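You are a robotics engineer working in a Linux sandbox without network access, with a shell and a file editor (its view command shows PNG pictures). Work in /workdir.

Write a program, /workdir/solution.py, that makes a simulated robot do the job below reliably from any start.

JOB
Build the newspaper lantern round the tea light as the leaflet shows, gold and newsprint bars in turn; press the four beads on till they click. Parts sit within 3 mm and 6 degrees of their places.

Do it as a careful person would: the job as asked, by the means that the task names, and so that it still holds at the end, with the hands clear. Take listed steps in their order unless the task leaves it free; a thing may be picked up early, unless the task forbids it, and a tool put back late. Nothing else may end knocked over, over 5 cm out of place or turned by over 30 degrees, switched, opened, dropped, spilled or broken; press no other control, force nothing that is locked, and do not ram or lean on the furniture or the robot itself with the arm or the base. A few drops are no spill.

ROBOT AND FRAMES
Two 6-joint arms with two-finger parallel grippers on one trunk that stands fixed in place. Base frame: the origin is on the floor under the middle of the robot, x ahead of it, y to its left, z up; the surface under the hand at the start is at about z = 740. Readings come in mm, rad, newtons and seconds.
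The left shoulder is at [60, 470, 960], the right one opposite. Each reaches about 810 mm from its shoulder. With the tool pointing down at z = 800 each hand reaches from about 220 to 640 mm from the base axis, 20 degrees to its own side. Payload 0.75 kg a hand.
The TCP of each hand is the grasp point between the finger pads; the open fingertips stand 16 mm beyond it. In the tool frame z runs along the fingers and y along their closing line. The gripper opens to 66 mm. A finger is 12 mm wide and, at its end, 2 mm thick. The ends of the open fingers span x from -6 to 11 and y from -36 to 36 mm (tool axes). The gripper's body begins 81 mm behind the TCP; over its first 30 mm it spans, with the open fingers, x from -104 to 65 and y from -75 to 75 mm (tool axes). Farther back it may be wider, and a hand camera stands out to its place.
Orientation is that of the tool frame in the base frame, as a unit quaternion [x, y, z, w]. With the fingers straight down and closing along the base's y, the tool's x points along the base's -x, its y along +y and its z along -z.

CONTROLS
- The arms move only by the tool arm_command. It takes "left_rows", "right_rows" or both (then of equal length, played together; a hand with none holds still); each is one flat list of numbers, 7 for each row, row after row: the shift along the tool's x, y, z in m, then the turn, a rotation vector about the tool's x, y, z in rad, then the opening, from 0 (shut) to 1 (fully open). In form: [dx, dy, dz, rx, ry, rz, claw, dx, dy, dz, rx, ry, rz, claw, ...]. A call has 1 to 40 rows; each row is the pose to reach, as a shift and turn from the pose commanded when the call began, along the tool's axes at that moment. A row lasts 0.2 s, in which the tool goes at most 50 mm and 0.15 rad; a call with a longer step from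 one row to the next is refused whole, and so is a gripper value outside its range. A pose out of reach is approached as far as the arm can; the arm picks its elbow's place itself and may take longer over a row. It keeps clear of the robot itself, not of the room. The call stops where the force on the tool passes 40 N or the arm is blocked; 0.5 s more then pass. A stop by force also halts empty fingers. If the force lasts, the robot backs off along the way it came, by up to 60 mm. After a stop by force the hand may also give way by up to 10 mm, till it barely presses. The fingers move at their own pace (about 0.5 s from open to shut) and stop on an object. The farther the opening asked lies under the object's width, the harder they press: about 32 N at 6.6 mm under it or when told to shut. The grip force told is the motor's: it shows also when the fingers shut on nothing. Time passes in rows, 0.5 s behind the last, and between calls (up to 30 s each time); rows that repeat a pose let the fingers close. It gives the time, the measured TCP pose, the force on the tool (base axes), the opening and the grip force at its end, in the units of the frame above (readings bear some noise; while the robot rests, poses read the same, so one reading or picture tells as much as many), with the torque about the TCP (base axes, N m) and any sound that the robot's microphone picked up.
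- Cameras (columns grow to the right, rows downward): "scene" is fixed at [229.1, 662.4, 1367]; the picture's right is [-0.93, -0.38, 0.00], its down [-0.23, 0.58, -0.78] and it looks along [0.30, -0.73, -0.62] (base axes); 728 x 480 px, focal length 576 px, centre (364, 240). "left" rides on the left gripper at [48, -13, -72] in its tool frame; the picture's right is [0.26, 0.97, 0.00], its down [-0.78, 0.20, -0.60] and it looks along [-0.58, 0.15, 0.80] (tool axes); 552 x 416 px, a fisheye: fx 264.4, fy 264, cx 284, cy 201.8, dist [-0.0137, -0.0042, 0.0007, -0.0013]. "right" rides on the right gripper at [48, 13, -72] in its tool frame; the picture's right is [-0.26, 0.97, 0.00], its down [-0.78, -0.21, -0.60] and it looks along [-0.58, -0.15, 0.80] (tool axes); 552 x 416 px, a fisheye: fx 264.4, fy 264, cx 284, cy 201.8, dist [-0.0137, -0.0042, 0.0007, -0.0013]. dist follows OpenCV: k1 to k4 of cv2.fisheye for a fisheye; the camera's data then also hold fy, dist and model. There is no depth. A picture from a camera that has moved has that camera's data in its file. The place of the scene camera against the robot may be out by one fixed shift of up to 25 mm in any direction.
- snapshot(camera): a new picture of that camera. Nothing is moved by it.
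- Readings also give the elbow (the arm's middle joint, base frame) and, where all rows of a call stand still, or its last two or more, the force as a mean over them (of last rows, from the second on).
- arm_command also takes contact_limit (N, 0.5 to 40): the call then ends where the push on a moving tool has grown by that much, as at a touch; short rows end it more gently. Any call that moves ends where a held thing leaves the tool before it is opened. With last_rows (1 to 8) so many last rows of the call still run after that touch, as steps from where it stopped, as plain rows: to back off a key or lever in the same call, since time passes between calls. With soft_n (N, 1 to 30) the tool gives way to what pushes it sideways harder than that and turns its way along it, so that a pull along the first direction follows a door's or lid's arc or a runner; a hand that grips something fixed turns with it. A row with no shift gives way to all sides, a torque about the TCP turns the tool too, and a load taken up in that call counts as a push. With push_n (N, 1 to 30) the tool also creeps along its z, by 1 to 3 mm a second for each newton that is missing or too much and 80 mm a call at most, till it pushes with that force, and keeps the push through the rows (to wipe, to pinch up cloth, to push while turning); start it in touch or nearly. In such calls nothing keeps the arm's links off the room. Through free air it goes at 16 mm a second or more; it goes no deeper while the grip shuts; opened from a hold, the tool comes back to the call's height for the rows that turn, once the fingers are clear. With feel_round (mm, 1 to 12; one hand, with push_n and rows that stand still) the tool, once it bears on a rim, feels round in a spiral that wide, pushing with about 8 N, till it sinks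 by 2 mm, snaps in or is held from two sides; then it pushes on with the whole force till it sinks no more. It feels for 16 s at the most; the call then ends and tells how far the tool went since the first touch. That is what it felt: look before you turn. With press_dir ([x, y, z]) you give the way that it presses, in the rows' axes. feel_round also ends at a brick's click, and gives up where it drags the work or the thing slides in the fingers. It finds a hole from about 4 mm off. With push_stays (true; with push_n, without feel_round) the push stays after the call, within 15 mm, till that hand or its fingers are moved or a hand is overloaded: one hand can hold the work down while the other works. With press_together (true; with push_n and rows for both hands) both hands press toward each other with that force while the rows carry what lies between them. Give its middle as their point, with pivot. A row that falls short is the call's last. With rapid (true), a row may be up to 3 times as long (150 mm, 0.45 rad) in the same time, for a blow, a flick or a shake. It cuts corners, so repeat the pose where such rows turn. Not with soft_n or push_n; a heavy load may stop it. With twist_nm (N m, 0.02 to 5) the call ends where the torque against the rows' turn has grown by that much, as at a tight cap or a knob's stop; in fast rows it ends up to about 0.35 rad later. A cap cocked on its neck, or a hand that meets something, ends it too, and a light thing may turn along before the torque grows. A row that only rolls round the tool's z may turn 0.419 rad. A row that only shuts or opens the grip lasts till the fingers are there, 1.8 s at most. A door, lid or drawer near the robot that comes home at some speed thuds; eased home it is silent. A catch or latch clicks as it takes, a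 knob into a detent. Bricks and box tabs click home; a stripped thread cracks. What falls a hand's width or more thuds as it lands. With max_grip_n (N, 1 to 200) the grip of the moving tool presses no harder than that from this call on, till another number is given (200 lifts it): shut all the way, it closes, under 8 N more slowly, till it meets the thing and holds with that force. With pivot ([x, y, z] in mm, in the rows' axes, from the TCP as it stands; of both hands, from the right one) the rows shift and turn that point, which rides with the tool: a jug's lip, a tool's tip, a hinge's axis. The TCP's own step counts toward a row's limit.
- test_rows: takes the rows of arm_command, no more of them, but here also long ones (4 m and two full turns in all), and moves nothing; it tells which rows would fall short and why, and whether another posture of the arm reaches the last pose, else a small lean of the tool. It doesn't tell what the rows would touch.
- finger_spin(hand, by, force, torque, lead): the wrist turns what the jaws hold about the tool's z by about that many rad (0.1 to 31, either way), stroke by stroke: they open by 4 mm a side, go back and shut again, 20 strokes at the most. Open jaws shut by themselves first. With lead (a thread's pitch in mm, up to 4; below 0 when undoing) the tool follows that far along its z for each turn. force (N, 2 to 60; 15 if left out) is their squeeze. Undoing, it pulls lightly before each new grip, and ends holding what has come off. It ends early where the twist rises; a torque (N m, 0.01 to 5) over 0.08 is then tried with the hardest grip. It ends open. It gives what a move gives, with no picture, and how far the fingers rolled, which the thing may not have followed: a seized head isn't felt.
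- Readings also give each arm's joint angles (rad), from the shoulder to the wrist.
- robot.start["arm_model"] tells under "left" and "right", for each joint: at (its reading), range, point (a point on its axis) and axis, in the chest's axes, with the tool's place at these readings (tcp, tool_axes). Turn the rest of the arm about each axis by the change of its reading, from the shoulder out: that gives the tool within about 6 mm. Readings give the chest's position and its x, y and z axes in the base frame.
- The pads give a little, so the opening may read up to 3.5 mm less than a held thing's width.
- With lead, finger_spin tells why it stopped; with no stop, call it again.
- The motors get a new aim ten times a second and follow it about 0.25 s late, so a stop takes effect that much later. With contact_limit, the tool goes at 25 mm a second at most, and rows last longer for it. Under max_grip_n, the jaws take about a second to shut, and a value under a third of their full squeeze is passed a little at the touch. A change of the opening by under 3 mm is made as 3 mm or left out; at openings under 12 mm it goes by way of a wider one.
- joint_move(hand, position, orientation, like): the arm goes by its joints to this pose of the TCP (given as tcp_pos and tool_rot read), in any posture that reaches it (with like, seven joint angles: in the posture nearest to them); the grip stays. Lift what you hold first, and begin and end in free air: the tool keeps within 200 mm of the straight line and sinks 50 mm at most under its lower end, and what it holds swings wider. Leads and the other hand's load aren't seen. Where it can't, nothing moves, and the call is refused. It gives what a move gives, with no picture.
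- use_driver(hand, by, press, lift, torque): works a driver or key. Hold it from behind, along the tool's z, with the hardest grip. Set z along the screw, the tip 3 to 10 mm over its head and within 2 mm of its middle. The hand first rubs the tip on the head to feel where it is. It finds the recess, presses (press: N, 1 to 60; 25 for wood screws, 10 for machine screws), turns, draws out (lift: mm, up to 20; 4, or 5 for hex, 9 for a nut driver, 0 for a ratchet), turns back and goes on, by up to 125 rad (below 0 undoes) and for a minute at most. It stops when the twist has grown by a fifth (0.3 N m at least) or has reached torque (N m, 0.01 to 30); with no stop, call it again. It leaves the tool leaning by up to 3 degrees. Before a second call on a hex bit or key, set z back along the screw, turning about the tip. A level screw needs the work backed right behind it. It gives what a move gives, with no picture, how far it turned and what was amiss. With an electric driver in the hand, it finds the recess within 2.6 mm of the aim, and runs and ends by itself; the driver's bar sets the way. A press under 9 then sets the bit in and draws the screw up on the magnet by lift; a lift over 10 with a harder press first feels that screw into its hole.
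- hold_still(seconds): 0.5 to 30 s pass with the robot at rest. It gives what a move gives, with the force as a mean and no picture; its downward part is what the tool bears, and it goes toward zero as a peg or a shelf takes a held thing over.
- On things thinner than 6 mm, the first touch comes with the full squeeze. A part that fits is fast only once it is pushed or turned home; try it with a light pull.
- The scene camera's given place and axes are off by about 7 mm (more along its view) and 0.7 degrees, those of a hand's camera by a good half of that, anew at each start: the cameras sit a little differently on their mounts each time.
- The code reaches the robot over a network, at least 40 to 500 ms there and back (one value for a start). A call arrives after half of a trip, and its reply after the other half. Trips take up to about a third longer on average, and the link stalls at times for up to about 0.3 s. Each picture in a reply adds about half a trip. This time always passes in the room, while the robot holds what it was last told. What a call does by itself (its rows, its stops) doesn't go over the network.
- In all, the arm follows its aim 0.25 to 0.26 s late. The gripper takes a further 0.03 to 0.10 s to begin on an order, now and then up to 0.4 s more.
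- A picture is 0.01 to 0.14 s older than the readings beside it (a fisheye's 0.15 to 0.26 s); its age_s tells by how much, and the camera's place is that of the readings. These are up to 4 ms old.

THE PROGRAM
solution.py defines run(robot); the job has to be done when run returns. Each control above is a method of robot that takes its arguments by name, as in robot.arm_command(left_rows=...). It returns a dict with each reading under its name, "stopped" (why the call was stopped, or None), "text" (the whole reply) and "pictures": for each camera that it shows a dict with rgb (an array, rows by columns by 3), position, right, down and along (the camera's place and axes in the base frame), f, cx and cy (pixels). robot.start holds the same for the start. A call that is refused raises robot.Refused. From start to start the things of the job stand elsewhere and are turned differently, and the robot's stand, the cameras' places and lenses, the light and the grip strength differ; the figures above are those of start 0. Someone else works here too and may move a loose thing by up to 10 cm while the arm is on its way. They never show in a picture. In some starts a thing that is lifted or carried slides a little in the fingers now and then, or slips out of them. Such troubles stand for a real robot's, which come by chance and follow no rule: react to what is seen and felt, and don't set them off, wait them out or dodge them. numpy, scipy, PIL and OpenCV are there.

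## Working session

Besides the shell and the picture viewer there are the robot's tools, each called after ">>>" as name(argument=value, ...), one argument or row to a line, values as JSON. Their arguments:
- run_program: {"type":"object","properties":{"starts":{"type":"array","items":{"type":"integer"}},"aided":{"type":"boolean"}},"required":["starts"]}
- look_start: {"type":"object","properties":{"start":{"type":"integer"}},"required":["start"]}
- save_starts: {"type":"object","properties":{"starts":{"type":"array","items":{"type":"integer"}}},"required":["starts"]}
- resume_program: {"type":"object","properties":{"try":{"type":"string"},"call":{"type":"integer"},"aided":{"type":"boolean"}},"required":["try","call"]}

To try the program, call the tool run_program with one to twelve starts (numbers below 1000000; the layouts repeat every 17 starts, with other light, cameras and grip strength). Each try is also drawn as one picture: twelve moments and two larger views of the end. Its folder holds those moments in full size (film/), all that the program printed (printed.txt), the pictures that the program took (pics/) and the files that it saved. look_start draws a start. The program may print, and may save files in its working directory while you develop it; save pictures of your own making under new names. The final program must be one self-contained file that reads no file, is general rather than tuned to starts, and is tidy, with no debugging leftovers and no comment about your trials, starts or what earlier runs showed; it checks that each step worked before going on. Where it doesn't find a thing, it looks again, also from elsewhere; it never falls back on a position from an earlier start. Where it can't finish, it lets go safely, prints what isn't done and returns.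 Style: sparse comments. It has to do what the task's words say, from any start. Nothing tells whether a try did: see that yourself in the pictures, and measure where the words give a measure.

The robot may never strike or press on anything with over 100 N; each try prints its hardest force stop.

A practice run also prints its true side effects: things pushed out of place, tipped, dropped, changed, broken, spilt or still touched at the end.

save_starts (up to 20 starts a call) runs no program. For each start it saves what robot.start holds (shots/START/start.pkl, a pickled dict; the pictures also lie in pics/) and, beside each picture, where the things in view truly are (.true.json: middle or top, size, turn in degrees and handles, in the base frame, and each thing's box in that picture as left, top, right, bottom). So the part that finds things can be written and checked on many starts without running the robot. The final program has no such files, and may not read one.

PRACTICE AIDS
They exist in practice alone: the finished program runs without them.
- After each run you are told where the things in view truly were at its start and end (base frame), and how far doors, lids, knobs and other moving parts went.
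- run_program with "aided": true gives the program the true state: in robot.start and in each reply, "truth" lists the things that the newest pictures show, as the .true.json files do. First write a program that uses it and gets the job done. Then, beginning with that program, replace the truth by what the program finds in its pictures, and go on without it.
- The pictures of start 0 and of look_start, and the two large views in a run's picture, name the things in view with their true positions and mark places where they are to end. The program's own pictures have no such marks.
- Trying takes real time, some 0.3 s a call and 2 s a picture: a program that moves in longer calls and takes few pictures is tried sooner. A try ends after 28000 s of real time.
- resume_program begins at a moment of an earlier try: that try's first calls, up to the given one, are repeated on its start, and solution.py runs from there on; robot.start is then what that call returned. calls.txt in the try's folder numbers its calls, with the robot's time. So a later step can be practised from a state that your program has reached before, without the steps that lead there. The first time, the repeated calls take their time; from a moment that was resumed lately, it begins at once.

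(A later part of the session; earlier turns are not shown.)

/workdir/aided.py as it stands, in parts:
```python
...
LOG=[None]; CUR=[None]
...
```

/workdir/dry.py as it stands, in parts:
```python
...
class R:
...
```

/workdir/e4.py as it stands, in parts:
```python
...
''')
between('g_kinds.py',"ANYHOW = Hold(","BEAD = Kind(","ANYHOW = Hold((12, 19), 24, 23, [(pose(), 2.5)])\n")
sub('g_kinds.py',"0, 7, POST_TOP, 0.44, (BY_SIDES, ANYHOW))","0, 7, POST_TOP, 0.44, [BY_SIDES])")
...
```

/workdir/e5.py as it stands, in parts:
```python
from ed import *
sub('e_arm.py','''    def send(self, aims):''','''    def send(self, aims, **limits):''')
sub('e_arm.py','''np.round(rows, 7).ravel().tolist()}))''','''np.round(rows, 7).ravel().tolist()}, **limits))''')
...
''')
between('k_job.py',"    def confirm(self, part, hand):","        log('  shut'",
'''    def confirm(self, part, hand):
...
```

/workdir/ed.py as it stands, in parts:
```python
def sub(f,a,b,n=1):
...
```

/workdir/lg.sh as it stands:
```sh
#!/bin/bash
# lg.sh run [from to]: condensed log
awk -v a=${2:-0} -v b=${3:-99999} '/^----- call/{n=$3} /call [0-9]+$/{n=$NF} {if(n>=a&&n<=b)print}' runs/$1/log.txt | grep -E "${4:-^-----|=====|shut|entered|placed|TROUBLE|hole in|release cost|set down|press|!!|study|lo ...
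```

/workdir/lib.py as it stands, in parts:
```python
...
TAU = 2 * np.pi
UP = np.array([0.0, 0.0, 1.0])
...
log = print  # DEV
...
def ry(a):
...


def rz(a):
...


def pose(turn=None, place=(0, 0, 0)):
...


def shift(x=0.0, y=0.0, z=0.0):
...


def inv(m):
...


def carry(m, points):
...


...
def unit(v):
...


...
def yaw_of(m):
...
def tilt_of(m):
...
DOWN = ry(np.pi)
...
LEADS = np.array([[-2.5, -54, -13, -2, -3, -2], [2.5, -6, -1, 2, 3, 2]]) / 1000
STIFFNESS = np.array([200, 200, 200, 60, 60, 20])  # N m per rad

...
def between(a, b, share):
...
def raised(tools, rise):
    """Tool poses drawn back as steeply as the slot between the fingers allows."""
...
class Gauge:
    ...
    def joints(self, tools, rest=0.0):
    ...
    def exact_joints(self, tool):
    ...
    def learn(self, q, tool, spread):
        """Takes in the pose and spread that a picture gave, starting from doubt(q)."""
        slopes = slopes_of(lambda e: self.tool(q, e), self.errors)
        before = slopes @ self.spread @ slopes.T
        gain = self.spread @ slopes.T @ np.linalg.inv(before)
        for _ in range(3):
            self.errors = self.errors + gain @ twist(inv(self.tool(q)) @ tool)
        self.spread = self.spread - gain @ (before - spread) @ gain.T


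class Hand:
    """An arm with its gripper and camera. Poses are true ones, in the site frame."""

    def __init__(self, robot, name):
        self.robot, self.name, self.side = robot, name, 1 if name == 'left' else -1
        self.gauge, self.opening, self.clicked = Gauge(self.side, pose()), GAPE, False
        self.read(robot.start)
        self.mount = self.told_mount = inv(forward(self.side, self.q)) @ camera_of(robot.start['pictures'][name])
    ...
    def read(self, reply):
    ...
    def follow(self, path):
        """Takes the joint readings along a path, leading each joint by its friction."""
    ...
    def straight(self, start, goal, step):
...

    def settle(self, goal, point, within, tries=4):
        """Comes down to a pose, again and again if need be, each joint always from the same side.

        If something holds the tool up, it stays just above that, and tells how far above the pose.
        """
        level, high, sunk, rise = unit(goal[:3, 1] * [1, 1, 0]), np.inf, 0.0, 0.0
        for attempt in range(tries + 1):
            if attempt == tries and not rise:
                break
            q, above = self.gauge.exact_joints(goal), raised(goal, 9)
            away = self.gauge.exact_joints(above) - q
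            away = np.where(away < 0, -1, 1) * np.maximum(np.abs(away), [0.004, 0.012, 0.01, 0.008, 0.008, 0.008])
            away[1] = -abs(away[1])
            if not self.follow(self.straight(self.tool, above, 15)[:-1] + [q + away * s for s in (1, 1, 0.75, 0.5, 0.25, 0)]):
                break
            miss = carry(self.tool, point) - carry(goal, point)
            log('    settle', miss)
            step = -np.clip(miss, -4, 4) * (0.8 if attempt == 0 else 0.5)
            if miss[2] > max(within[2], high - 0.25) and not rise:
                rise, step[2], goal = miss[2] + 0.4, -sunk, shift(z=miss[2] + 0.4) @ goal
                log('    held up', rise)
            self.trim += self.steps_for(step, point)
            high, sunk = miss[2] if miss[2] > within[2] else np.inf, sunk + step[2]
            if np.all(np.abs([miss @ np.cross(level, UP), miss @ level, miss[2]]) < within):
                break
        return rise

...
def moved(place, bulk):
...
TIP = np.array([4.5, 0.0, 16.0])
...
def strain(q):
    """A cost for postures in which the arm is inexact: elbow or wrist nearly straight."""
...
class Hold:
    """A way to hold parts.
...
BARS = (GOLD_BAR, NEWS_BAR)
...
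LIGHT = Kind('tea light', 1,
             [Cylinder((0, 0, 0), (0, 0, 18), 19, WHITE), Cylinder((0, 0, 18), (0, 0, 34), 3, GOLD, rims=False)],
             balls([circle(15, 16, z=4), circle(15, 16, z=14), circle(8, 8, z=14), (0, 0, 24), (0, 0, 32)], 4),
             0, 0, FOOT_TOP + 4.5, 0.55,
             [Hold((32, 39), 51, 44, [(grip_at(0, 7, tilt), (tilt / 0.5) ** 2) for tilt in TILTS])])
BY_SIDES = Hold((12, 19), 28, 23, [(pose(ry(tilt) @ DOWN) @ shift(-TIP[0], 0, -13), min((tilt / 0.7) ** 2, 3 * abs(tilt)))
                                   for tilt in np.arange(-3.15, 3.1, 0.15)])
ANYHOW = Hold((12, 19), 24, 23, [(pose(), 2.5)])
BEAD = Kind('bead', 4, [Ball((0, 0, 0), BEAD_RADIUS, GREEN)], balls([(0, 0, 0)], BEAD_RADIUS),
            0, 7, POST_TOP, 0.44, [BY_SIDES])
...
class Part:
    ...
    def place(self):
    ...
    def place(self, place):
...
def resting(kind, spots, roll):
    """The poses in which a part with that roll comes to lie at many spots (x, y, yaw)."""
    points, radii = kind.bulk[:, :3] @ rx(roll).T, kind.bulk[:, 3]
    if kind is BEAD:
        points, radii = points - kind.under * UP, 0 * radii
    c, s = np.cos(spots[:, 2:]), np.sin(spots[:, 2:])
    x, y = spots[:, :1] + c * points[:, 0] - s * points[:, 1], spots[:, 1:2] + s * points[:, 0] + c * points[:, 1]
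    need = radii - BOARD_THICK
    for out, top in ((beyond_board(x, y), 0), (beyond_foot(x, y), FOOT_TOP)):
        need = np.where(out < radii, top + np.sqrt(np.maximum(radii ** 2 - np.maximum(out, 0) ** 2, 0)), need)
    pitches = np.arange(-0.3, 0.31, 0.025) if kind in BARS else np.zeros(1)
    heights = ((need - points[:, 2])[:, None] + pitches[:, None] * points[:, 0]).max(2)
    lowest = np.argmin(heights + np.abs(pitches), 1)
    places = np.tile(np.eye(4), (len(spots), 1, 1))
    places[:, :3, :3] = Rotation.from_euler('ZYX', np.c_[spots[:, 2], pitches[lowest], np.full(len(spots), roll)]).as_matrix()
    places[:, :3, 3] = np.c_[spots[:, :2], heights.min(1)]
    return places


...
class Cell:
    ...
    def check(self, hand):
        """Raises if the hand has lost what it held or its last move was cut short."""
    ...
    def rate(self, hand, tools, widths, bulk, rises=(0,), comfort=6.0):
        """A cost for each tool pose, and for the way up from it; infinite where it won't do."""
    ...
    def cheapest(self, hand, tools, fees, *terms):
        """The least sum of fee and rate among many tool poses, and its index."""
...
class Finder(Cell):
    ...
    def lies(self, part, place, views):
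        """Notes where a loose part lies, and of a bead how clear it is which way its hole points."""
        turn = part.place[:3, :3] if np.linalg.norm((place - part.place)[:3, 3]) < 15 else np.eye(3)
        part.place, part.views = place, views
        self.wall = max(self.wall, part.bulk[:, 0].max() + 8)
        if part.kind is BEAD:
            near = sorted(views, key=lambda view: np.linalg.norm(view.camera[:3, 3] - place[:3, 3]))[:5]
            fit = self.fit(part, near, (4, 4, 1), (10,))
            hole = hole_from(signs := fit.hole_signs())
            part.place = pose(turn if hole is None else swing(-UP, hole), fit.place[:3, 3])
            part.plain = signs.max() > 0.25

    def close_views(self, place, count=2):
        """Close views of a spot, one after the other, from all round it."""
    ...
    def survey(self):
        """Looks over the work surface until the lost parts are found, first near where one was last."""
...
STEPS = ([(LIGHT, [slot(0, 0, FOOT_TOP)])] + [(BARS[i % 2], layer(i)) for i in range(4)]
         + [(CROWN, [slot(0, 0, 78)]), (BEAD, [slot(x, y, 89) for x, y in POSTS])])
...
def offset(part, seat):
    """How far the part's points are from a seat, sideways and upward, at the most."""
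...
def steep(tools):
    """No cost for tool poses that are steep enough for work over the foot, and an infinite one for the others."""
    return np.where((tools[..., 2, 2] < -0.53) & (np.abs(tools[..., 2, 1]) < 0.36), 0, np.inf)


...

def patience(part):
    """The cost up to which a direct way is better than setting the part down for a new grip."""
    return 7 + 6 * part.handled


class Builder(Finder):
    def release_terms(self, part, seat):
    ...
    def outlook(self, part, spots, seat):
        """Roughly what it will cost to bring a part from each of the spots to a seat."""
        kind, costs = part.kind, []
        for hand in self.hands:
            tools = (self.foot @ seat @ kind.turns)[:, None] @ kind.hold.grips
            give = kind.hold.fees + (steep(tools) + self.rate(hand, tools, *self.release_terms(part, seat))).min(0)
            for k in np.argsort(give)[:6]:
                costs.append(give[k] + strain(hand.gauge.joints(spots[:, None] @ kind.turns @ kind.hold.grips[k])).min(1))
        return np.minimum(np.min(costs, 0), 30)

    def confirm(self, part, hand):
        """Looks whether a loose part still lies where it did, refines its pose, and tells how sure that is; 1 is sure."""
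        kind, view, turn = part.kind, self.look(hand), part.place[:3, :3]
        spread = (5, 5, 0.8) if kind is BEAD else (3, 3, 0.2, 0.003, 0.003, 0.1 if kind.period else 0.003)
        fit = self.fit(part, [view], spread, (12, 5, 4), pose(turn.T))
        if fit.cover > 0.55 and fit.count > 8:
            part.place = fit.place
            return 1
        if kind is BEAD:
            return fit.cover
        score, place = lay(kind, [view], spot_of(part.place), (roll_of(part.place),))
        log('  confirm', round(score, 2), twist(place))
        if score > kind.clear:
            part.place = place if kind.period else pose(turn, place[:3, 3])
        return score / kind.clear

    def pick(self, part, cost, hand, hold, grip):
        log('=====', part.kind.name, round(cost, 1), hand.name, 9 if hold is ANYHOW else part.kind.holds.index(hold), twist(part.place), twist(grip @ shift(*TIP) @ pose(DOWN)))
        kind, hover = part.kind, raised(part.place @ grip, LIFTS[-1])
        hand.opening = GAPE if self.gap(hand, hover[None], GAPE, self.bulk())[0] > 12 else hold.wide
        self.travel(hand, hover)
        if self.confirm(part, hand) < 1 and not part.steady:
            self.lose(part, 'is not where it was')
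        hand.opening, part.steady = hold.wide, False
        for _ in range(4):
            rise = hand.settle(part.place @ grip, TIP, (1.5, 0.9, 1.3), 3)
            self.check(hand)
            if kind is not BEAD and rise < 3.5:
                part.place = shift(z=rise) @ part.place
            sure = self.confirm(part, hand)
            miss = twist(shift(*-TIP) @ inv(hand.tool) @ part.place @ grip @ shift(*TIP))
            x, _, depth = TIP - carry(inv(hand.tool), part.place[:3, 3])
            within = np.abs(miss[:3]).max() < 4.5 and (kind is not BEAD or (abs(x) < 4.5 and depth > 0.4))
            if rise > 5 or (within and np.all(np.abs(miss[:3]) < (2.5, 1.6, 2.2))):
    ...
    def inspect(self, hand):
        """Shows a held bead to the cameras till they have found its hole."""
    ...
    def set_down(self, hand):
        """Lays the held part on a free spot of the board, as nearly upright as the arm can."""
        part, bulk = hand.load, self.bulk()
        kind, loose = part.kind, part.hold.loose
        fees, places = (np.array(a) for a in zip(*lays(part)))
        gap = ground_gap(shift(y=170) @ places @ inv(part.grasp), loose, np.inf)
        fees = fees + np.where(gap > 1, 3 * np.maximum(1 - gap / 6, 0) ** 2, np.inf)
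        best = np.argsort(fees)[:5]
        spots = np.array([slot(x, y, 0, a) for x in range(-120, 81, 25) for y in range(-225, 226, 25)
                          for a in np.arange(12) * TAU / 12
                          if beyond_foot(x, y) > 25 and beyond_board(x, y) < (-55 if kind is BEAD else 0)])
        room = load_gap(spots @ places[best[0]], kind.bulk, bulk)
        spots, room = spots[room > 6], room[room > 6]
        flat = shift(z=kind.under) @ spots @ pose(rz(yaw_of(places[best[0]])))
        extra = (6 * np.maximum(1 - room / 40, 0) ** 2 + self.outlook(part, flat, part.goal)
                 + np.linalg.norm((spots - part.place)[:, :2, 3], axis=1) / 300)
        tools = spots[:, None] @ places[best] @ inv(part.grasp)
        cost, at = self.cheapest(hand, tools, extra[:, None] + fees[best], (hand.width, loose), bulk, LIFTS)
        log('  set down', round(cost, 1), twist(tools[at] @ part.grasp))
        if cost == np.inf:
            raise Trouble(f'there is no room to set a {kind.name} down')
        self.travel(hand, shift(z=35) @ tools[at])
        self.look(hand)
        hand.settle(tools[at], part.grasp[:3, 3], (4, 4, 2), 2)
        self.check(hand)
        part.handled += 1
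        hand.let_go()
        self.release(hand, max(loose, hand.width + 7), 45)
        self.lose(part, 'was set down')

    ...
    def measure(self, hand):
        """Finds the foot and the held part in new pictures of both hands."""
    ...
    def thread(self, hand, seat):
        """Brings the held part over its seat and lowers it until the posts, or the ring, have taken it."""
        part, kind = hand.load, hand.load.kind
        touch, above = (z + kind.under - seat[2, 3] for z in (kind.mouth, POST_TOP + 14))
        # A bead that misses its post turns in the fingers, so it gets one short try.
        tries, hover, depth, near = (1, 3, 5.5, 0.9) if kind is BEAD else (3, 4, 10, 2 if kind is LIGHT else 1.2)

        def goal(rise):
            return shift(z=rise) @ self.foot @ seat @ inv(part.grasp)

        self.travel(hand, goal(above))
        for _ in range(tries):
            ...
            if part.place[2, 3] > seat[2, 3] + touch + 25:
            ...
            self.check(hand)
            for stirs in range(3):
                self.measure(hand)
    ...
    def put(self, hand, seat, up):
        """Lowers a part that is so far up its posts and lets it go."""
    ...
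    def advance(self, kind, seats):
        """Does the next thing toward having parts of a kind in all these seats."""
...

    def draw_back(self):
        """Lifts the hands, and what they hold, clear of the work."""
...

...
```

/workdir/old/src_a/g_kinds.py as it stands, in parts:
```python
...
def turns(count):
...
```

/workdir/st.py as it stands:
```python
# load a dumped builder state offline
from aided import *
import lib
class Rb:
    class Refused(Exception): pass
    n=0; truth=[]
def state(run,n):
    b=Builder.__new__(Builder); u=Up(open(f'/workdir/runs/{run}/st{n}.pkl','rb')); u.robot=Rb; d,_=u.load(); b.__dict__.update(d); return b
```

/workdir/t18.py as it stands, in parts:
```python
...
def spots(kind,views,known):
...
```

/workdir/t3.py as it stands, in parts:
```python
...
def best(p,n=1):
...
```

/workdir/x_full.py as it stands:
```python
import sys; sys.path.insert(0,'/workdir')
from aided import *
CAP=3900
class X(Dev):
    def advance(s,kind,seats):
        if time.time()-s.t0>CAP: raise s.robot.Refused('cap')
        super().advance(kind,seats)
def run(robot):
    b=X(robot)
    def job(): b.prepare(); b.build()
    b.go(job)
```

```bash
cd /workdir && cat > e6.py <<'EOF'
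from ed import *
between('e_arm.py',"    def settle(self, goal, point, within, tries=4):","            miss = carry(self.tool, point)",
'''    def run_up(self, goal, length):
        """Joint readings for coming down to a pose such that each joint slides, and always from the same side."""
        q, above = self.gauge.exact_joints(goal), raised(goal, length)
        away = self.gauge.exact_joints(above) - q
        away = np.where(away < -0.001, -1, 1) * np.maximum(np.abs(away), length * LEAST_RUN)
        away[1] = -abs(away[1])
        return self.straight(self.tool, above, 20)[:-1] + [q + away * share for share in (1, 1, 0.75, 0.5, 0.3, 0.13, 0)]

    def settle(self, goal, point, within, tries, length=9):
        """Comes down to a pose, again and again if need be, and learns by how much to aim off.

        If something holds the tool up, it stays just above that, and tells how far above the pose.
        """
        level, high, sunk, rise = unit(goal[:3, 1] * [1, 1, 0]), np.inf, 0.0, 0.0
        for attempt in range(tries + 1):
            if (attempt == tries and not rise) or not self.follow(self.run_up(goal, length)):
                break
''')
sub('e_arm.py',"STIFFNESS = np","LEAST_RUN = np.array([0.45, 1.3, 1.1, 0.9, 0.9, 0.9]) / 1000  # for each mm of a run-up\nSTIFFNESS = np")
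between('k_job.py',"            for _ in range(4):\n                hand.settle(goal(touch + hover)","            for stirs in",
'''            for _ in range(3):
                hand.settle(goal(touch + hover), part.grasp[:3, 3], (0.6 * near, 0.6 * near, 1.5), 3, 16)
                self.check(hand)
                aimed = goal(0)
                self.measure(hand)
                log('  offset', offset(part, self.foot @ seat), 'moved', (goal(0) - aimed)[:3, 3])
                if offset(part, self.foot @ seat)[0] < near:
                    break
            start, end = goal(touch + hover), goal(max(touch - depth, -1))
            hand.follow(hand.run_up(start, 16) + hand.straight(start, end, 2.5))
            self.check(hand)
''')
sub('k_job.py',"                aimed = goal(0)\n","                aimed = goal(0)  # DEV\n")
sub('k_job.py',"(1, 3, 5.5, 0.9) if kind is BEAD else (3, 4, 10, 2 if kind is LIGHT else 1.2)","(1, 3, 5.5, 1.1) if kind is BEAD else (3, 4, 10, 2 if kind is LIGHT else 1.3)")
sub('k_job.py',"(np.abs(tools[..., 2, 1]) < 0.36)","(np.abs(tools[..., 2, 1]) < 0.48)")
between('k_job.py',"        if part.kind is BEAD:\n            # Let go half","\n\ndef patience",
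'''        if part.kind is BEAD:
            # Let go half tipped, it would roll away.
            cost, height = 8 * (0.5 < tilt < 1.25) + 10 * lean[2, 1] ** 2, min(6.5 + 4 * tilt, 8.7)
        else:
            cost, height = 20 * abs(place[2, 0]) * (part.kind in BARS), -np.min(moved(place, part.kind.bulk) @ [0, 0, 1, -1])
        for drop in (0, 2, 4, 6):
            yield 6 * tilt + cost + 0.3 * drop, shift(z=height + drop) @ place
''')
between('k_job.py',"        kind, costs = part.kind, []","    def confirm(",
'''        kind, hold, costs = part.kind, part.kind.hold, []
        for hand in self.hands:
            tools = (self.foot @ seat @ kind.turns)[:, None] @ hold.grips
            give = (steep(tools) + self.rate(hand, tools, *self.release_terms(part, seat))).min(0)
            give = hold.fees + np.minimum(give, 10)
            takes = steep(spots[0] @ kind.turns[:, None] @ hold.grips).min(0)
            for k in np.argsort(give + takes)[:14 if kind is BEAD else 6]:
                tools = spots[:, None] @ kind.turns @ hold.grips[k]
                costs.append(give[k] + (steep(tools) + strain(hand.gauge.joints(tools))).min(1))
        return np.minimum(np.min(costs, 0), 30)

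''')
between('k_job.py',"        flat = shift(z=kind.under)","        extra =",
'''        tipped = kind is BEAD and tilt_of(places[best[0]]) > 0.7
        rest = places[best[0]] if tipped else pose(rz(yaw_of(places[best[0]])), kind.under * UP)
''')
sub('k_job.py',"self.outlook(part, flat, part.goal)","self.outlook(part, spots @ rest, part.goal)")
sub('g_kinds.py',"""BY_SIDES = Hold((12, 19), 28, 23, [(pose(ry(tilt) @ DOWN) @ shift(-TIP[0], 0, -13), min((tilt / 0.7) ** 2, 3 * abs(tilt)))
                                   for tilt in np.arange(-3.15, 3.1, 0.15)])""",
"""BY_SIDES = Hold((12, 19), 28, 23,
                [(pose(ry(tilt) @ DOWN) @ shift(-TIP[0], 0, -13), min((tilt / 0.7) ** 2, 3 * abs(tilt)) + 1.4 * (tilt > 1.1))
                 for tilt in np.arange(-3.15, 3.1, 0.15)])""")
between('k_job.py',"        if kind is BEAD:\n            self.inspect(hand)","    def draw_back",
'''        if part.kind is not kind:
            return self.set_down(hand)
        if kind is BEAD:
            self.inspect(hand)
        tools = self.foot @ np.array(free)[:, None] @ kind.turns @ inv(part.grasp)
        fees = steep(tools) + [[seat is not part.goal] for seat in free]
        cost, (k, turn) = self.cheapest(hand, tools, fees, *self.release_terms(part, free[0]))
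        log('  release cost', round(cost, 1), free[k] is part.goal)
        ill_held = part.hold is ANYHOW or hand.width > kind.hold.widths[1] or part.misses > 1 + 2 * part.handled
        if ill_held or cost > (2 + 0.7 * part.handled if kind is BEAD else patience(part) + 3):
            return self.set_down(hand)
        part.goal, hand.clicked = free[k], False
        self.put(hand, part.goal, self.thread(hand, part.goal @ kind.turns[turn]))

''')
EOF
python e6.py && python build.py && sed -n '/^def lays/,/^def patience/p' lib.py && cat > t50.py <<'EOF'
# kinematic test of turning tipped beads over
import sys; sys.argv=sys.argv[:1]
exec(open('dry.py').read())
from st import state
R_=np.random.default_rng(1); LOG[0]=sys.stdout
def q2(*a):
    if a[0] in('=====','  set down','  release cost'): print('   ',a[0],*[np.round(x,2) if not isinstance(x,str) else x for x in a[1:7]])
lib.log=q2
for trial in range(6):
    b=state('028_start8',24); b.__class__=Dry; b.robot=R(); b.lost=[]
    for h in b.hands: h.__class__=H
    p=[p for p in b.parts if p.kind is BEAD][0]; b.parts=[q for q in b.parts if q.kind is not BEAD or q is p]
    tilt=(1.38,1.9,2.3,2.7,1.9,3.1)[trial]
    p.place=pose(rz(R_.uniform(0,TAU))@ry(tilt),(*p.place[:2,3],9)); p.studied=True
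    print('tilt',tilt); t=time.time()
    for k in range(6):
        try:
            if b.lost: b.survey()
            b.advance(BEAD,STEPS[-1][1][trial%4:][:1]); break
        except Trouble as e: 
            if 'set down' not in str(e): print(e)
    print('  rounds',k,'%.0fs'%(time.time()-t))
EOF
python t50.py 2>&1 | cut -c1-150
```

```text
def lays(part):
    """Poses in which a held part can be let go on the board, each with a cost."""
    for lean in LEANS:
        place = pose(lean @ part.grasp[:3, :3])
        tilt = min(tilt_of(place), np.pi - tilt_of(place)) if part.kind.period else tilt_of(place)
        if part.kind is BEAD:
            # Let go half tipped, it would roll away.
            cost, height = 8 * (0.5 < tilt < 1.25) + 10 * lean[2, 1] ** 2, min(6.5 + 4 * tilt, 8.7)
        else:
            cost, height = 20 * abs(place[2, 0]) * (part.kind in BARS), -np.min(moved(place, part.kind.bulk) @ [0, 0, 1, -1])
        for drop in (0, 2, 4, 6):
            yield 6 * tilt + cost + 0.3 * drop, shift(z=height + drop) @ place


def patience(part):
tilt 1.38
    ===== bead 2.1 right 0 [ -86.45 -250.74    9.      1.96    0.07   -2.38] [ 1.69 -0.   -2.48 -0.93  0.    3.  ]
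Traceback (most recent call last):
  File "/workdir/t50.py", line 19, in <module>
    b.advance(BEAD,STEPS[-1][1][trial%4:][:1]); break
    ~~~~~~~~~^^^^^^^^^^^^^^^^^^^^^^^^^^^^^^^^^
  File "/workdir/lib.py", line 1917, in advance
    log('  release cost', round(cost, 1), free[k] is part.goal)
    ~~~^^^^^^^^^^^^^^^^^^^^^^^^^^^^^^^^^^^^^^^^^^^^^^^^^^^^^^^^
  File "/workdir/t50.py", line 7, in q2
    if a[0] in('=====','  set down','  release cost'): print('   ',a[0],*[np.round(x,2) if not isinstance(x,str) else x for x in a[1:7]])
                                                                          ~~~~~~~~^^^^^
numpy._core._exceptions._UFuncOutputCastingError: Cannot cast ufunc 'multiply' output from dtype('float64') to dtype('bool') with casting rule 'same_k
```

```bash
cd /workdir && sed -i 's/if not isinstance(x,str) else/if not isinstance(x,(str,bool)) else/' t50.py && python t50.py 2>&1 | cut -c1-130
```

```text
tilt 1.38
    ===== bead 2.1 right 0 [ -86.45 -250.74    9.      1.96    0.07   -2.38] [ 1.69 -0.   -2.48 -0.93  0.    3.  ]
      release cost 0.1 True
  rounds 0 1s
tilt 1.9
    ===== bead 9.8 right 0 [ -86.45 -250.74    9.      0.3     1.88   -0.21] [ 2.6  -0.   -1.49 -1.57  0.    2.72]
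      release cost inf True
      set down 3.2 [   5.   -125.      7.9    -0.27   -0.28   -1.55]
    ===== bead 0.7 right 0 [   5. -125.    7.    0.    0.    0.] [ 0.    0.89 -2.87  0.24 -0.24  1.56]
      release cost 0.0 True
  rounds 1 2s
tilt 2.3
    ===== bead 12.2 right 0 [ -86.45 -250.74    9.     -1.03    2.11    0.46] [ 2.99  0.    0.24 -0.   -1.65 -0.  ]
      release cost inf True
      set down 9.2 [   5.   -125.      8.7    -1.37    0.79    1.72]
    ===== bead 16.4 right 0 [   5.   -125.      8.7    -1.37    0.79    1.72] [ 2.8   0.   -1.09  0.   -1.2   0.  ]
      release cost inf True
      set down 3.1 [   5.   -100.      7.71   -0.24    0.24    1.56]
    ===== bead 0.6 right 0 [   5. -100.    7.    0.    0.    0.] [ 0.    0.89 -2.87  0.24 -0.24  1.56]
      release cost 0.0 True
  rounds 2 2s
tilt 2.7
    ===== bead 13.3 right 0 [ -86.45 -250.74    9.      0.43    2.67   -0.1 ] [ 2.69  0.72  1.11  0.26 -1.94  0.17]
      release cost inf True
      set down 9.1 [   5.   -125.      8.7    -1.28    0.74    1.77]
    ===== bead 15.8 right 0 [   5.   -125.      8.7    -1.28    0.74    1.77] [ 2.6  -0.   -1.49 -1.57  0.    2.72]
      release cost inf True
      set down 3.9 [   5.   -125.      7.9    -0.27   -0.28   -1.55]
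    ===== bead 1.3 right 0 [   5. -125.    7.    0.    0.    0.] [-0.44  1.64 -2.48  0.55 -0.42  1.77]
      release cost 0.1 True
  rounds 2 3s
tilt 1.9
    ===== bead 11.1 right 0 [ -86.45 -250.74    9.     -1.77    1.19    1.27] [ 2.93  0.   -0.66  0.   -1.35  0.  ]
      release cost inf True
      set down 3.7 [   5.   -100.      8.3    -0.35    0.35    1.54]
    ===== bead 0.4 right 0 [   5. -100.    7.    0.    0.    0.] [ 0.    0.   -3.    0.   -0.    0.26]
      release cost 0.0 True
  rounds 1 2s
tilt 3.1
    ===== bead 14.5 right 0 [ -86.45 -250.74    9.     -3.04    0.75    0.06] [-1.96 -0.52  2.21 -2.82 -0.37 -1.1 ]
      release cost inf True
      set down 11.8 [   5.   -150.      8.7    -1.51    0.87    1.63]
    ===== bead 17.5 right 0 [   5.   -150.      8.7    -1.51    0.87    1.63] [ 2.83 -0.76 -0.66 -0.18 -1.34 -0.22]
      release cost inf True
      set down 4.0 [   5.   -100.      8.3    -0.35    0.35    1.54]
    ===== bead 0.6 right 0 [   5. -100.    7.    0.    0.    0.] [ 0.    0.89 -2.87  0.24 -0.24  1.56]
      release cost 0.0 True
  rounds 2 3s
```

```bash
cd /workdir && for r in runs/023_* runs/028_*; do echo $r $(stat -c %y $r/solution.py | cut -c12-19) $(stat -c %y $r/calls.txt | cut -c12-19) $(ls -t $r/pics/*.png | tail -1 | xargs stat -c %y | cut -c12-19) $(ls -t $r/pics/*.png | head -1 | xargs stat -c %y | cut -c12-19); done; nproc
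```

```text
runs/023_start10 17:25:17 00:00:00 00:00:00 00:00:00
runs/023_start11 17:25:18 00:00:00 00:00:00 00:00:00
runs/023_start12 17:25:21 00:00:00 00:00:00 00:00:00
runs/023_start13 17:25:16 00:00:00 00:00:00 00:00:00
runs/023_start14 17:25:53 00:00:00 00:00:00 00:00:00
runs/023_start15 17:25:51 00:00:00 00:00:00 00:00:00
runs/023_start16 17:25:50 00:00:00 00:00:00 00:00:00
runs/023_start9 17:25:51 00:00:00 00:00:00 00:00:00
runs/028_start1 22:23:34 00:00:00 00:00:00 00:00:00
runs/028_start18 22:23:35 00:00:00 00:00:00 00:00:00
runs/028_start3 22:23:32 00:00:00 00:00:00 00:00:00
runs/028_start8 22:23:35 00:00:00 00:00:00 00:00:00
2
```

```bash
cd /workdir && cp x_full.py solution.py && (timeout 550 python dry.py 2 13 2>&1 | cut -c1-130 | tail -20)
```

```text
#### layout 2 14 [(0, 0), (0, 0), (0, 0), (160, 155)] 11s
===== bead 14.7 right 0 [ 102.72 -299.08   -3.18   -2.79    0.15   -0.  ]
  release cost inf True
  set down 11.6 [ -95.   -100.      8.7    -1.8     0.49    1.9 ]
27s
#### layout 13 14 [(0, 0), (0, 0), (0, 0), (0, 0)] 13s
===== gold bar 5.2 left 0 [-96. 106.   7.   0.   0.   0.]
===== newsprint bar 8.0 right 1 [  69.1  -304.3    -2.      1.57   -0.01   -0.01]
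  release cost inf True
  set down 5.2 [ -70.   -150.     13.25    0.36    0.21    1.03]
27s
```

>>> run_program(
  starts=[53,59,64,65],
  aided=true,
)

```text
start 53: the program ran to its end; ended at 1660 s after 738 calls; force stops 0; side effects: none; picture: runs/031_start53/film.png
truly, at the start (base frame, mm): battery tea light middle [516.0, -111.0, 770.0], turned 99.0 degrees; gold bar middle [395.0, -21.0, 759.0], turned 84.0 degrees; gold bar middle [453.0, -222.0, 759.0], turned -20.0 degrees; newsprint bar middle [413.0, 145.0, 759.0], turned 0.0 degrees; newsprint bar middle [413.0, -165.0, 759.0], turned 0.0 degrees; gold bar middle [536.0, 283.0, 755.0], turned 141.0 degrees; gold bar middle [413.0, -115.0, 759.0], turned 0.0 degrees; newsprint bar middle [374.0, 235.0, 759.0], turned -59.0 degrees; newsprint bar middle [435.0, -288.0, 759.0], turned 167.0 degrees; bangle crown middle [569.0, 131.0, 756.0], turned 167.0 degrees; top bead middle [610.0, -308.0, 748.0], turned -139.0 degrees; top bead middle [596.0, -134.0, 760.0], turned 33.0 degrees; top bead middle [619.0, -211.0, 760.0], turned -10.0 degrees; top bead middle [585.0, -222.0, 760.0], turned 170.0 degrees; lantern foot middle [508.0, -10.0, 797.0], turned -90.0 degrees; blue work board middle [488.0, -10.0, 751.0], turned -90.0 degrees
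truly, at the end (base frame, mm): battery tea light middle [509.0, -9.0, 788.0], turned 73.0 degrees; gold bar middle [467.0, -9.0, 805.0], turned 90.0 degrees; gold bar middle [550.0, -10.0, 777.0], turned 90.0 degrees; newsprint bar middle [509.0, 33.0, 819.0], turned 180.0 degrees; newsprint bar middle [509.0, -51.0, 819.0], turned 180.0 degrees; gold bar middle [467.0, -9.0, 777.0], turned -90.0 degrees; gold bar middle [551.0, -10.0, 805.0], turned 90.0 degrees; newsprint bar middle [509.0, 33.0, 791.0], turned 180.0 degrees; newsprint bar middle [509.0, -52.0, 791.0], turned 0.0 degrees; bangle crown middle [509.0, -9.0, 830.0], turned 179.0 degrees; top bead middle [551.0, 32.0, 843.0], turned -177.0 degrees; top bead middle [550.0, -52.0, 843.0], turned 46.0 degrees; top bead middle [467.0, 33.0, 843.0], turned -49.0 degrees; top bead middle [466.0, -51.0, 843.0], turned -176.0 degrees
END ok sim 1660 real 2653 ['tea light is not where it was @26', 'bead was set down @514', 'bead was set down @588', 'bead was set down @651', 'bead was set down @682']

start 59: the program ran to its end; ended at 1333 s after 629 calls; force stops 0; side effects: none; picture: runs/031_start59/film.png
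truly, at the start (base frame, mm): battery tea light middle [568.0, -209.0, 770.0], turned -47.0 degrees; gold bar middle [363.0, 95.0, 759.0], turned 0.0 degrees; gold bar middle [363.0, -215.0, 759.0], turned 0.0 degrees; newsprint bar middle [381.0, 156.0, 759.0], turned -173.0 degrees; newsprint bar middle [363.0, -165.0, 759.0], turned 0.0 degrees; gold bar middle [384.0, 202.0, 759.0], turned -4.0 degrees; gold bar middle [365.0, -105.0, 759.0], turned 167.0 degrees; newsprint bar middle [333.0, -9.0, 759.0], turned -46.0 degrees; newsprint bar middle [554.0, -298.0, 747.0], turned -176.0 degrees; bangle crown middle [529.0, 163.0, 756.0], turned 86.0 degrees; top bead middle [471.0, -275.0, 760.0], turned -148.0 degrees; top bead middle [431.0, -255.0, 760.0], turned -67.0 degrees; top bead middle [372.0, -260.0, 760.0], turned -163.0 degrees; top bead middle [602.0, -43.0, 748.0], turned -30.0 degrees; lantern foot middle [458.0, -10.0, 797.0], turned -90.0 degrees; blue work board middle [438.0, -10.0, 751.0], turned -90.0 degrees
truly, at the end (base frame, mm): battery tea light middle [458.0, -9.0, 788.0], turned -32.0 degrees; gold bar middle [416.0, -9.0, 777.0], turned 90.0 degrees; gold bar middle [500.0, -9.0, 777.0], turned -90.0 degrees; newsprint bar middle [458.0, 33.0, 791.0], turned 0.0 degrees; newsprint bar middle [459.0, -51.0, 791.0], turned -180.0 degrees; gold bar middle [417.0, -10.0, 805.0], turned 90.0 degrees; gold bar middle [500.0, -9.0, 805.0], turned -89.0 degrees; newsprint bar middle [459.0, -52.0, 819.0], turned 1.0 degrees; newsprint bar middle [458.0, 32.0, 819.0], turned 1.0 degrees; bangle crown middle [458.0, -10.0, 830.0], turned 91.0 degrees; top bead middle [501.0, -51.0, 843.0], turned -31.0 degrees; top bead middle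 [417.0, -52.0, 843.0], turned -38.0 degrees; top bead middle [416.0, 32.0, 843.0], turned 152.0 degrees; top bead middle [500.0, 33.0, 843.0], turned 97.0 degrees
END ok sim 1332 real 2335 ['newsprint bar was set down @273', 'bead was set down @510', 'bead was set down @535', 'bead was set down @559']

start 64: the program ran to its end; ended at 1075 s after 536 calls; force stops 0; side effects: none; picture: runs/031_start64/film.png
truly, at the start (base frame, mm): battery tea light middle [483.0, -274.0, 770.0], turned -103.0 degrees; gold bar middle [413.0, 95.0, 759.0], turned 0.0 degrees; gold bar middle [450.0, -203.0, 759.0], turned -178.0 degrees; newsprint bar middle [573.0, 107.0, 759.0], turned -163.0 degrees; newsprint bar middle [579.0, -214.0, 759.0], turned 81.0 degrees; gold bar middle [389.0, 166.0, 759.0], turned -152.0 degrees; gold bar middle [423.0, -113.0, 759.0], turned 173.0 degrees; newsprint bar middle [403.0, 276.0, 756.0], turned 29.0 degrees; newsprint bar middle [578.0, -314.0, 750.0], turned 179.0 degrees; bangle crown middle [573.0, 251.0, 756.0], turned -111.0 degrees; top bead middle [560.0, -117.0, 760.0], turned -35.0 degrees; top bead middle [433.0, -275.0, 760.0], turned 47.0 degrees; top bead middle [416.0, -12.0, 760.0], turned -97.0 degrees; top bead middle [381.0, -240.0, 760.0], turned 74.0 degrees; lantern foot middle [508.0, -10.0, 797.0], turned -90.0 degrees; blue work board middle [488.0, -10.0, 751.0], turned -90.0 degrees
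truly, at the end (base frame, mm): battery tea light middle [509.0, -10.0, 788.0], turned 106.0 degrees; gold bar middle [467.0, -10.0, 805.0], turned -90.0 degrees; gold bar middle [550.0, -11.0, 805.0], turned -90.0 degrees; newsprint bar middle [509.0, 32.0, 791.0], turned 180.0 degrees; newsprint bar middle [509.0, -52.0, 791.0], turned 0.0 degrees; gold bar middle [467.0, -10.0, 777.0], turned -90.0 degrees; gold bar middle [550.0, -11.0, 777.0], turned -90.0 degrees; newsprint bar middle [509.0, 32.0, 819.0], turned 180.0 degrees; newsprint bar middle [508.0, -52.0, 819.0], turned 0.0 degrees; bangle crown middle [508.0, -10.0, 830.0], turned -90.0 degrees; top bead middle [550.0, -53.0, 843.0], turned -76.0 degrees; top bead middle [466.0, -52.0, 843.0], turned 127.0 degrees; top bead middle [551.0, 31.0, 843.0], turned -95.0 degrees; top bead middle [467.0, 32.0, 843.0], turned -86.0 degrees
END ok sim 1075 real 1774 ['newsprint bar was set down @257']

start 65: the program ran to its end; ended at 1267 s after 678 calls; force stops 0; side effects: none; picture: runs/031_start65/film.png
truly, at the start (base frame, mm): battery tea light middle [560.0, -98.0, 770.0], turned 133.0 degrees; gold bar middle [322.0, -31.0, 759.0], turned 100.0 degrees; gold bar middle [363.0, -265.0, 759.0], turned 0.0 degrees; newsprint bar middle [363.0, 95.0, 759.0], turned 0.0 degrees; newsprint bar middle [331.0, -116.0, 759.0], turned -178.0 degrees; gold bar middle [363.0, 145.0, 759.0], turned 0.0 degrees; gold bar middle [363.0, -165.0, 759.0], turned 0.0 degrees; newsprint bar middle [375.0, 230.0, 756.0], turned 95.0 degrees; newsprint bar middle [346.0, -214.0, 759.0], turned 176.0 degrees; bangle crown middle [538.0, -213.0, 756.0], turned 98.0 degrees; top bead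 middle [448.0, -274.0, 760.0], turned 1.0 degrees; top bead middle [368.0, -54.0, 760.0], turned -62.0 degrees; top bead middle [415.0, -325.0, 760.0], turned -82.0 degrees; top bead middle [368.0, -332.0, 760.0], turned 73.0 degrees; lantern foot middle [458.0, -60.0, 797.0], turned -90.0 degrees; blue work board middle [438.0, -60.0, 751.0], turned -90.0 degrees
truly, at the end (base frame, mm): battery tea light middle [458.0, -59.0, 788.0], turned 163.0 degrees; gold bar middle [416.0, -59.0, 777.0], turned 90.0 degrees; gold bar middle [500.0, -60.0, 777.0], turned -90.0 degrees; newsprint bar middle [458.0, -17.0, 791.0], turned 180.0 degrees; newsprint bar middle [458.0, -101.0, 791.0], turned 180.0 degrees; gold bar middle [416.0, -59.0, 805.0], turned 90.0 degrees; gold bar middle [500.0, -60.0, 805.0], turned -90.0 degrees; newsprint bar middle [458.0, -17.0, 819.0], turned 0.0 degrees; newsprint bar middle [458.0, -101.0, 819.0], turned 180.0 degrees; bangle crown middle [458.0, -60.0, 830.0], turned 90.0 degrees; top bead middle [500.0, -102.0, 843.0], turned -127.0 degrees; top bead middle [416.0, -18.0, 843.0], turned -70.0 degrees; top bead middle [500.0, -18.0, 843.0], turned -117.0 degrees; top bead middle [416.0, -102.0, 843.0], turned 34.0 degrees; lantern foot middle [458.0, -60.0, 797.0], turned -90.0 degrees; blue work board middle [438.0, -60.0, 751.0], turned -90.0 degrees
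END ok sim 1267 real 2455 ['gold bar was set down @90']
```

```bash
cd /workdir; cat > sm.sh <<'EOF'
#!/bin/bash
# one line per part
for r in "$@"; do echo "#### $r"; awk '
/^=====/{printf "\n%s %s c%s %s:", call, $2, ($3=="bar"||$3=="light")?$4:$3, substr(($3=="bar"||$3=="light")?$5:$4,1,1)}
/^----- call/{call=$3}
/^  shut/{printf " w%s", $2}
/^  offset/{printf " o"}
/^  entered/{printf " e(%s,%.1f)", $2, $3-$4}
/^  placed/{printf " p(%s,%s)", $2, $3}
/^  press/{printf " P%s:%s", $2, substr($7,1,1)}
/held up/{printf " H%s", $3}
/tight route/{printf " [%s]", $0}
/release cost/{printf " rc%s", $3}
/^TROUBLE/{sub(/TROUBLE a /,""); printf " {%s}", $0}
/^  !!/&&!/snap/{printf " <%s>", substr($0,6,90)}
END{print ""}' runs/$r/log.txt | sed 's/  */ /g' | cut -c1-260; done
EOF
chmod +x sm.sh; ./sm.sh 031_start53 031_start59 031_start64 031_start65
```

```text
#### 031_start53

24 tea c1.5 r: {tea light is not where it was}
30 tea c2.3 r: w35.9 rc0.9 o e(0.57,-3.6) p(0.55,4.54) {tea light is not home} p(0.45,4.64) {tea light is not home} p(0.46,4.07) {tea light is not home} p(0.26,4.07) {tea light is not home} p(0.39,4.04) {tea light is not home} p(0.77,3.57)
95 gold c1.7 l: w5.1 rc1.0 o e(0.88,-10.0) p(0.91,-0.13)
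122 gold c4.5 r: w4.8 rc1.7 o o e(2.62,-3.6) o o o e(0.68,-10.8) p(0.91,0.25)
172 newsprint c1.2 r: w5.1 rc0.7 o o o e(0.57,-9.2) p(0.44,1.59)
209 newsprint c1.5 l: w4.8 rc1.0 o e(0.57,-8.7) p(1.17,0.51)
236 gold c1.6 l: w4.8 rc0.7 o e(1.35,-8.6) p(0.77,1.1)
257 gold c4.3 r: w4.8 rc1.4 o o o e(1.46,-10.4) p(0.88,1.58)
290 newsprint c0.7 r: w4.8 rc0.2 o o o e(1.15,-9.8) p(0.98,1.58)
321 newsprint c0.9 l: w4.8 rc0.4 o o o e(0.85,-13.0) p(0.74,1.94)
355 crown c3.0 l: w3.2 rc0.6 o o o e(0.45,-9.8) p(0.47,2.07)
391 bead c0.5 r: w16.8 rc0.4 o e(1.03,-5.9) p(0.1,2.3) P0:T
445 bead c1.1 r: w16.3 rc0.5 o e(1.04,-6.3) p(0.96,2.83) P0:T
489 bead c1.2 r: w16.8 rc2.6 {bead was set down}
519 bead c0.7 l: w16.6 rc0.5 o o e(0.95,-1.4) e(0.37,-6.3) p(0.26,2.96) P0:T
572 bead c14.2 r: w16.1 rcinf {bead was set down}
593 bead c16.0 r: w16.6 rc2.1 o o o e(2.94,0.9) {bead does not go into its place} rcinf {bead was set down}
655 bead c1.3 l: w16.8 rcinf {bead was set down}
686 bead c1.3 l: w16.8 rc0.6 o e(0.18,-5.6) p(0.16,2.0) P0:T
#### 031_start59

24 tea c0.6 r: w35.7 rc0.4 o e(0.63,-3.7) p(0.32,-0.39)
63 gold c0.8 l: w4.8 rc0.4 o e(0.5,-8.5) p(1.15,-0.29)
86 gold c1.8 r: w4.8 rc1.0 o o o e(0.7,-10.5) p(0.69,0.8)
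118 newsprint c0.3 r: w4.8 rc0.2 o o o e(0.98,-10.9) p(0.99,2.19)
147 newsprint c0.6 l: w4.8 rc0.4 o e(1.19,-8.4) p(1.16,1.42)
173 gold c0.4 l: w4.8 rc0.3 o e(0.76,-8.5) p(0.74,0.92)
194 gold c1.9 r: w4.8 rc0.9 o o e(0.82,-10.3) p(1.39,0.9)
222 newsprint c0.4 r: w4.8 rc0.0 o o e(1.01,-8.3) p(1.04,0.94)
258 newsprint c8.1 r: w17.0 rcinf {newsprint bar was set down}
277 newsprint c0.4 l: w4.4 rc0.0 H2.66 o e(1.41,-3.3) p(0.61,0.69)
302 crown c2.2 l: w3.1 rc0.6 o e(0.4,-9.8) p(0.52,0.16)
331 bead c0.4 r: w16.8 rc0.0 H2.46 o o e(0.17,-6.2) p(0.5,2.32) P0:T
390 bead c0.7 r: w16.0 rc0.0 o o o e(1.06,-5.9) p(0.16,2.15) P0:T
443 bead c0.8 r: w16.0 rc0.5 o e(1.66,-1.3) e(0.93,-5.4) p(0.63,3.04) P0:T
495 bead c20.3 r: H2.64 w17.4 rcinf {bead was set down} [ tight route [ -6.58 141.66]]
515 bead c20.6 r: w16.6 rcinf {bead was set down}
539 bead c22.6 r: w16.8 rcinf {bead was set down}
563 bead c0.8 l: w16.8 rc0.5 o o o e(0.39,-5.3) p(0.46,2.82) P0:T
#### 031_start64

32 tea c1.4 r: w35.4 rc0.5 o e(0.8,-5.2) p(0.75,1.92)
57 gold c1.6 l: w4.9 rc1.2 o e(0.92,-10.1) p(0.52,0.55)
84 gold c4.5 r: w4.9 rc1.7 o o e(0.42,-7.2) p(0.66,0.59)
110 newsprint c5.1 l: w4.9 rc1.1 o e(0.55,-10.8) p(0.75,1.38)
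132 newsprint c1.4 r: w4.9 rc0.8 o e(1.82,-9.7) p(0.77,1.81)
155 gold c1.8 l: w4.9 rc0.8 o o e(1.14,-9.3) p(2.0,0.37)
188 gold c4.7 r: w4.9 rc1.6 o e(0.39,-9.4) p(0.23,0.58)
215 newsprint c1.9 l: w4.9 rc0.4 o e(0.98,-9.6) p(1.25,0.92)
242 newsprint c8.0 r: w11.6 rcinf {newsprint bar was set down}
261 newsprint c1.6 r: w4.9 rc0.9 o o e(0.61,-9.5) p(0.86,1.63)
287 crown c3.4 l: w2.9 rc0.5 o e(0.94,-10.1) p(1.31,1.02)
313 bead c0.6 r: w16.8 rc0.3 o o e(0.59,-5.4) p(0.32,3.25) P0:T
363 bead c1.1 r: w16.2 rc0.6 o e(1.2,-4.8) p(1.15,2.73) P0:T
413 bead c1.1 r: w16.8 rc0.4 o o o e(0.47,-4.4) p(0.28,3.22) P0:T
472 bead c1.3 l: w16.5 rc1.4 o o o e(1.45,-2.4) e(1.66,-5.2) p(0.3,3.14) P0:T
#### 031_start65

24 tea c1.8 r: w35.5 rc0.3 o e(0.9,-2.9) p(0.7,-0.92)
56 gold c0.1 r: H2.64 w4.7 rc0.0 {gold bar is not as it should be in the fingers} rc0.0 {gold bar is not as it should be in the fingers} rc0.0 {gold bar was set down}
94 gold c0.1 r: H4.01 H3.97 H3.25 w4.7 rc0.0 o o o e(0.78,-11.3) p(0.96,1.02)
144 gold c1.2 r: H2.52 w4.7 rc0.9 o {gold bar is not as it should be in the fingers} rc0.9 o e(1.1,-9.4) p(0.69,-0.33)
186 newsprint c0.1 r: w4.7 rc0.0 o e(0.83,-10.8) p(0.86,1.55)
212 newsprint c2.3 l: H3.85 w4.7 rc1.6 o e(0.97,-7.4) p(0.51,1.37)
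240 gold c1.8 l: H1.93 w4.7 rc0.9 o e(1.65,-1.7) e(1.14,-11.6) p(0.77,1.57)
271 gold c0.7 r: w4.7 rc0.4 o o o e(0.97,-9.8) p(1.34,0.46)
306 newsprint c0.2 r: w4.7 rc0.0 o e(1.08,-9.6) p(0.92,0.76)
332 newsprint c1.8 l: w4.7 rc0.6 o o o e(1.0,-8.4) p(0.47,2.28)
370 crown c1.4 r: w3.1 rc0.1 o o o e(1.24,-8.6) p(0.35,2.48)
406 bead c0.5 r: w16.4 rc1.6 o e(1.83,-0.8) e(0.42,-5.4) p(0.65,3.45) P0:T
454 bead c0.5 r: w16.4 rc1.2 o e(0.44,-3.7) p(1.17,7.12) {bead is not home} rc1.5 o e(1.37,0.6) e(1.01,-5.6) p(1.34,3.03) P0:T
528 bead c0.5 r: w16.8 rc0.8 o o o e(0.65,-5.5) p(2.22,6.75) {bead is not home} rc1.5 o o e(0.78,-5.6) p(1.57,0.48) P0:T
614 bead c1.3 r: w16.4 rc1.2 o o o e(2.38,1.5) e(0.65,-4.6) p(0.6,3.17) P0:T
```

```bash
cd /workdir && ./lg.sh 031_start53 36 95 'call [0-9]* sim|entered|placed|fit|TRUE|foot' | cut -c1-120 | head -50
```

```text
 [-2.35 2.06 33.85] TRUE [-3. 2. 34.] yaw 67 tilt 0 call 43
 fit tea light [ 0.04 0.1 -0.17 0.82 -0.35 0.02] 0.75 64
 [-2.34 2.08 33.82] TRUE [-3. 2. 34.] yaw 67 tilt 0 call 43
 foot [-0.01 0.01 -0.04 0.01 -0. 0.01] part [ -2.34 2.08 33.82 0.7 -0.68 -29.89]
 fit tea light [-0. -0.27 -0.41 -0.83 0.33 -0. ] 0.82 59
 [-0.63 0.37 25.07] TRUE [-1. 1. 26.] yaw 67 tilt 1 call 46
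 foot [-0. 0.02 -0.06 0.01 0. -0. ] part [ -0.63 0.37 25.07 -0.78 0.13 -29.62]
 fit tea light [ 0.06 -0.6 0.94 -1.84 1.09 0.03] 0.89 64
 [-0.55 -0.66 18.4 ] TRUE [-1. 0. 18.] yaw 67 tilt 0 call 49
 foot [ 0. 0.01 -0.04 0.01 0. -0. ] part [ -0.55 -0.66 18.4 -1.28 1.2 -30. ]
 entered 0.57 0.89 4.5
----- call 51 sim 105 real 146
 fit tea light [ 0.3 -0.34 4.38 0.09 0.59 0. ] 0.76 45
 [ 0.1 -0.43 22.34] TRUE [-1. 0. 18.] yaw 67 tilt 0 call 53
 placed 0.55 4.54
----- call 59 sim 118 real 170
 fit tea light [ 0.34 -0.04 4.49 0.06 0.58 -0. ] 0.72 38
 [ 0.28 -0.19 22.45] TRUE [ 0. 1. 18.] yaw 67 tilt 0 call 61
 placed 0.45 4.64
----- call 67 sim 130 real 192
 fit tea light [ 0.28 0.21 3.9 0.02 0.64 -0. ] 0.71 36
 [ 0.36 0.05 21.86] TRUE [ 0. 1. 18.] yaw 67 tilt 0 call 69
 placed 0.46 4.07
----- call 76 sim 146 real 215
 fit tea light [ 0.15 0.09 3.8 0.16 0.35 -0. ] 0.75 40
 [ 0.18 0.01 21.76] TRUE [ 0. 2. 18.] yaw 68 tilt 0 call 78
 fit tea light [ 0.21 -0.01 -3. -0.06 0.23 0. ] 0.75 54
 [ 0.18 -0.1 21.97] TRUE [ 0. 2. 18.] yaw 68 tilt 0 call 78
 placed 0.26 4.07
----- call 84 sim 158 real 235
 fit tea light [ 0.23 0.21 3.89 0.09 0.58 -0. ] 0.73 39
 [ 0.31 0.08 21.85] TRUE [ 0. 2. 18.] yaw 68 tilt 0 call 86
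 placed 0.39 4.04
----- call 93 sim 173 real 265
 fit tea light [0.64 0.08 3.38 0.04 0.7 0. ] 0.73 32
 [ 0.59 -0.24 21.34] TRUE [ 1. 1. 18.] yaw 73 tilt 0 call 95
 placed 0.77 3.57
----- call 95 sim 173 real 268
 lies gold bar [ 27.2 294.3 3.4] yaw 141 tilt 9 TRUE [ 28. 294. 3.] yaw 141 tilt 13
 fit gold bar [-0.78 -0.22 -0.11 0.06 0. -0.37] 0.68 55
```

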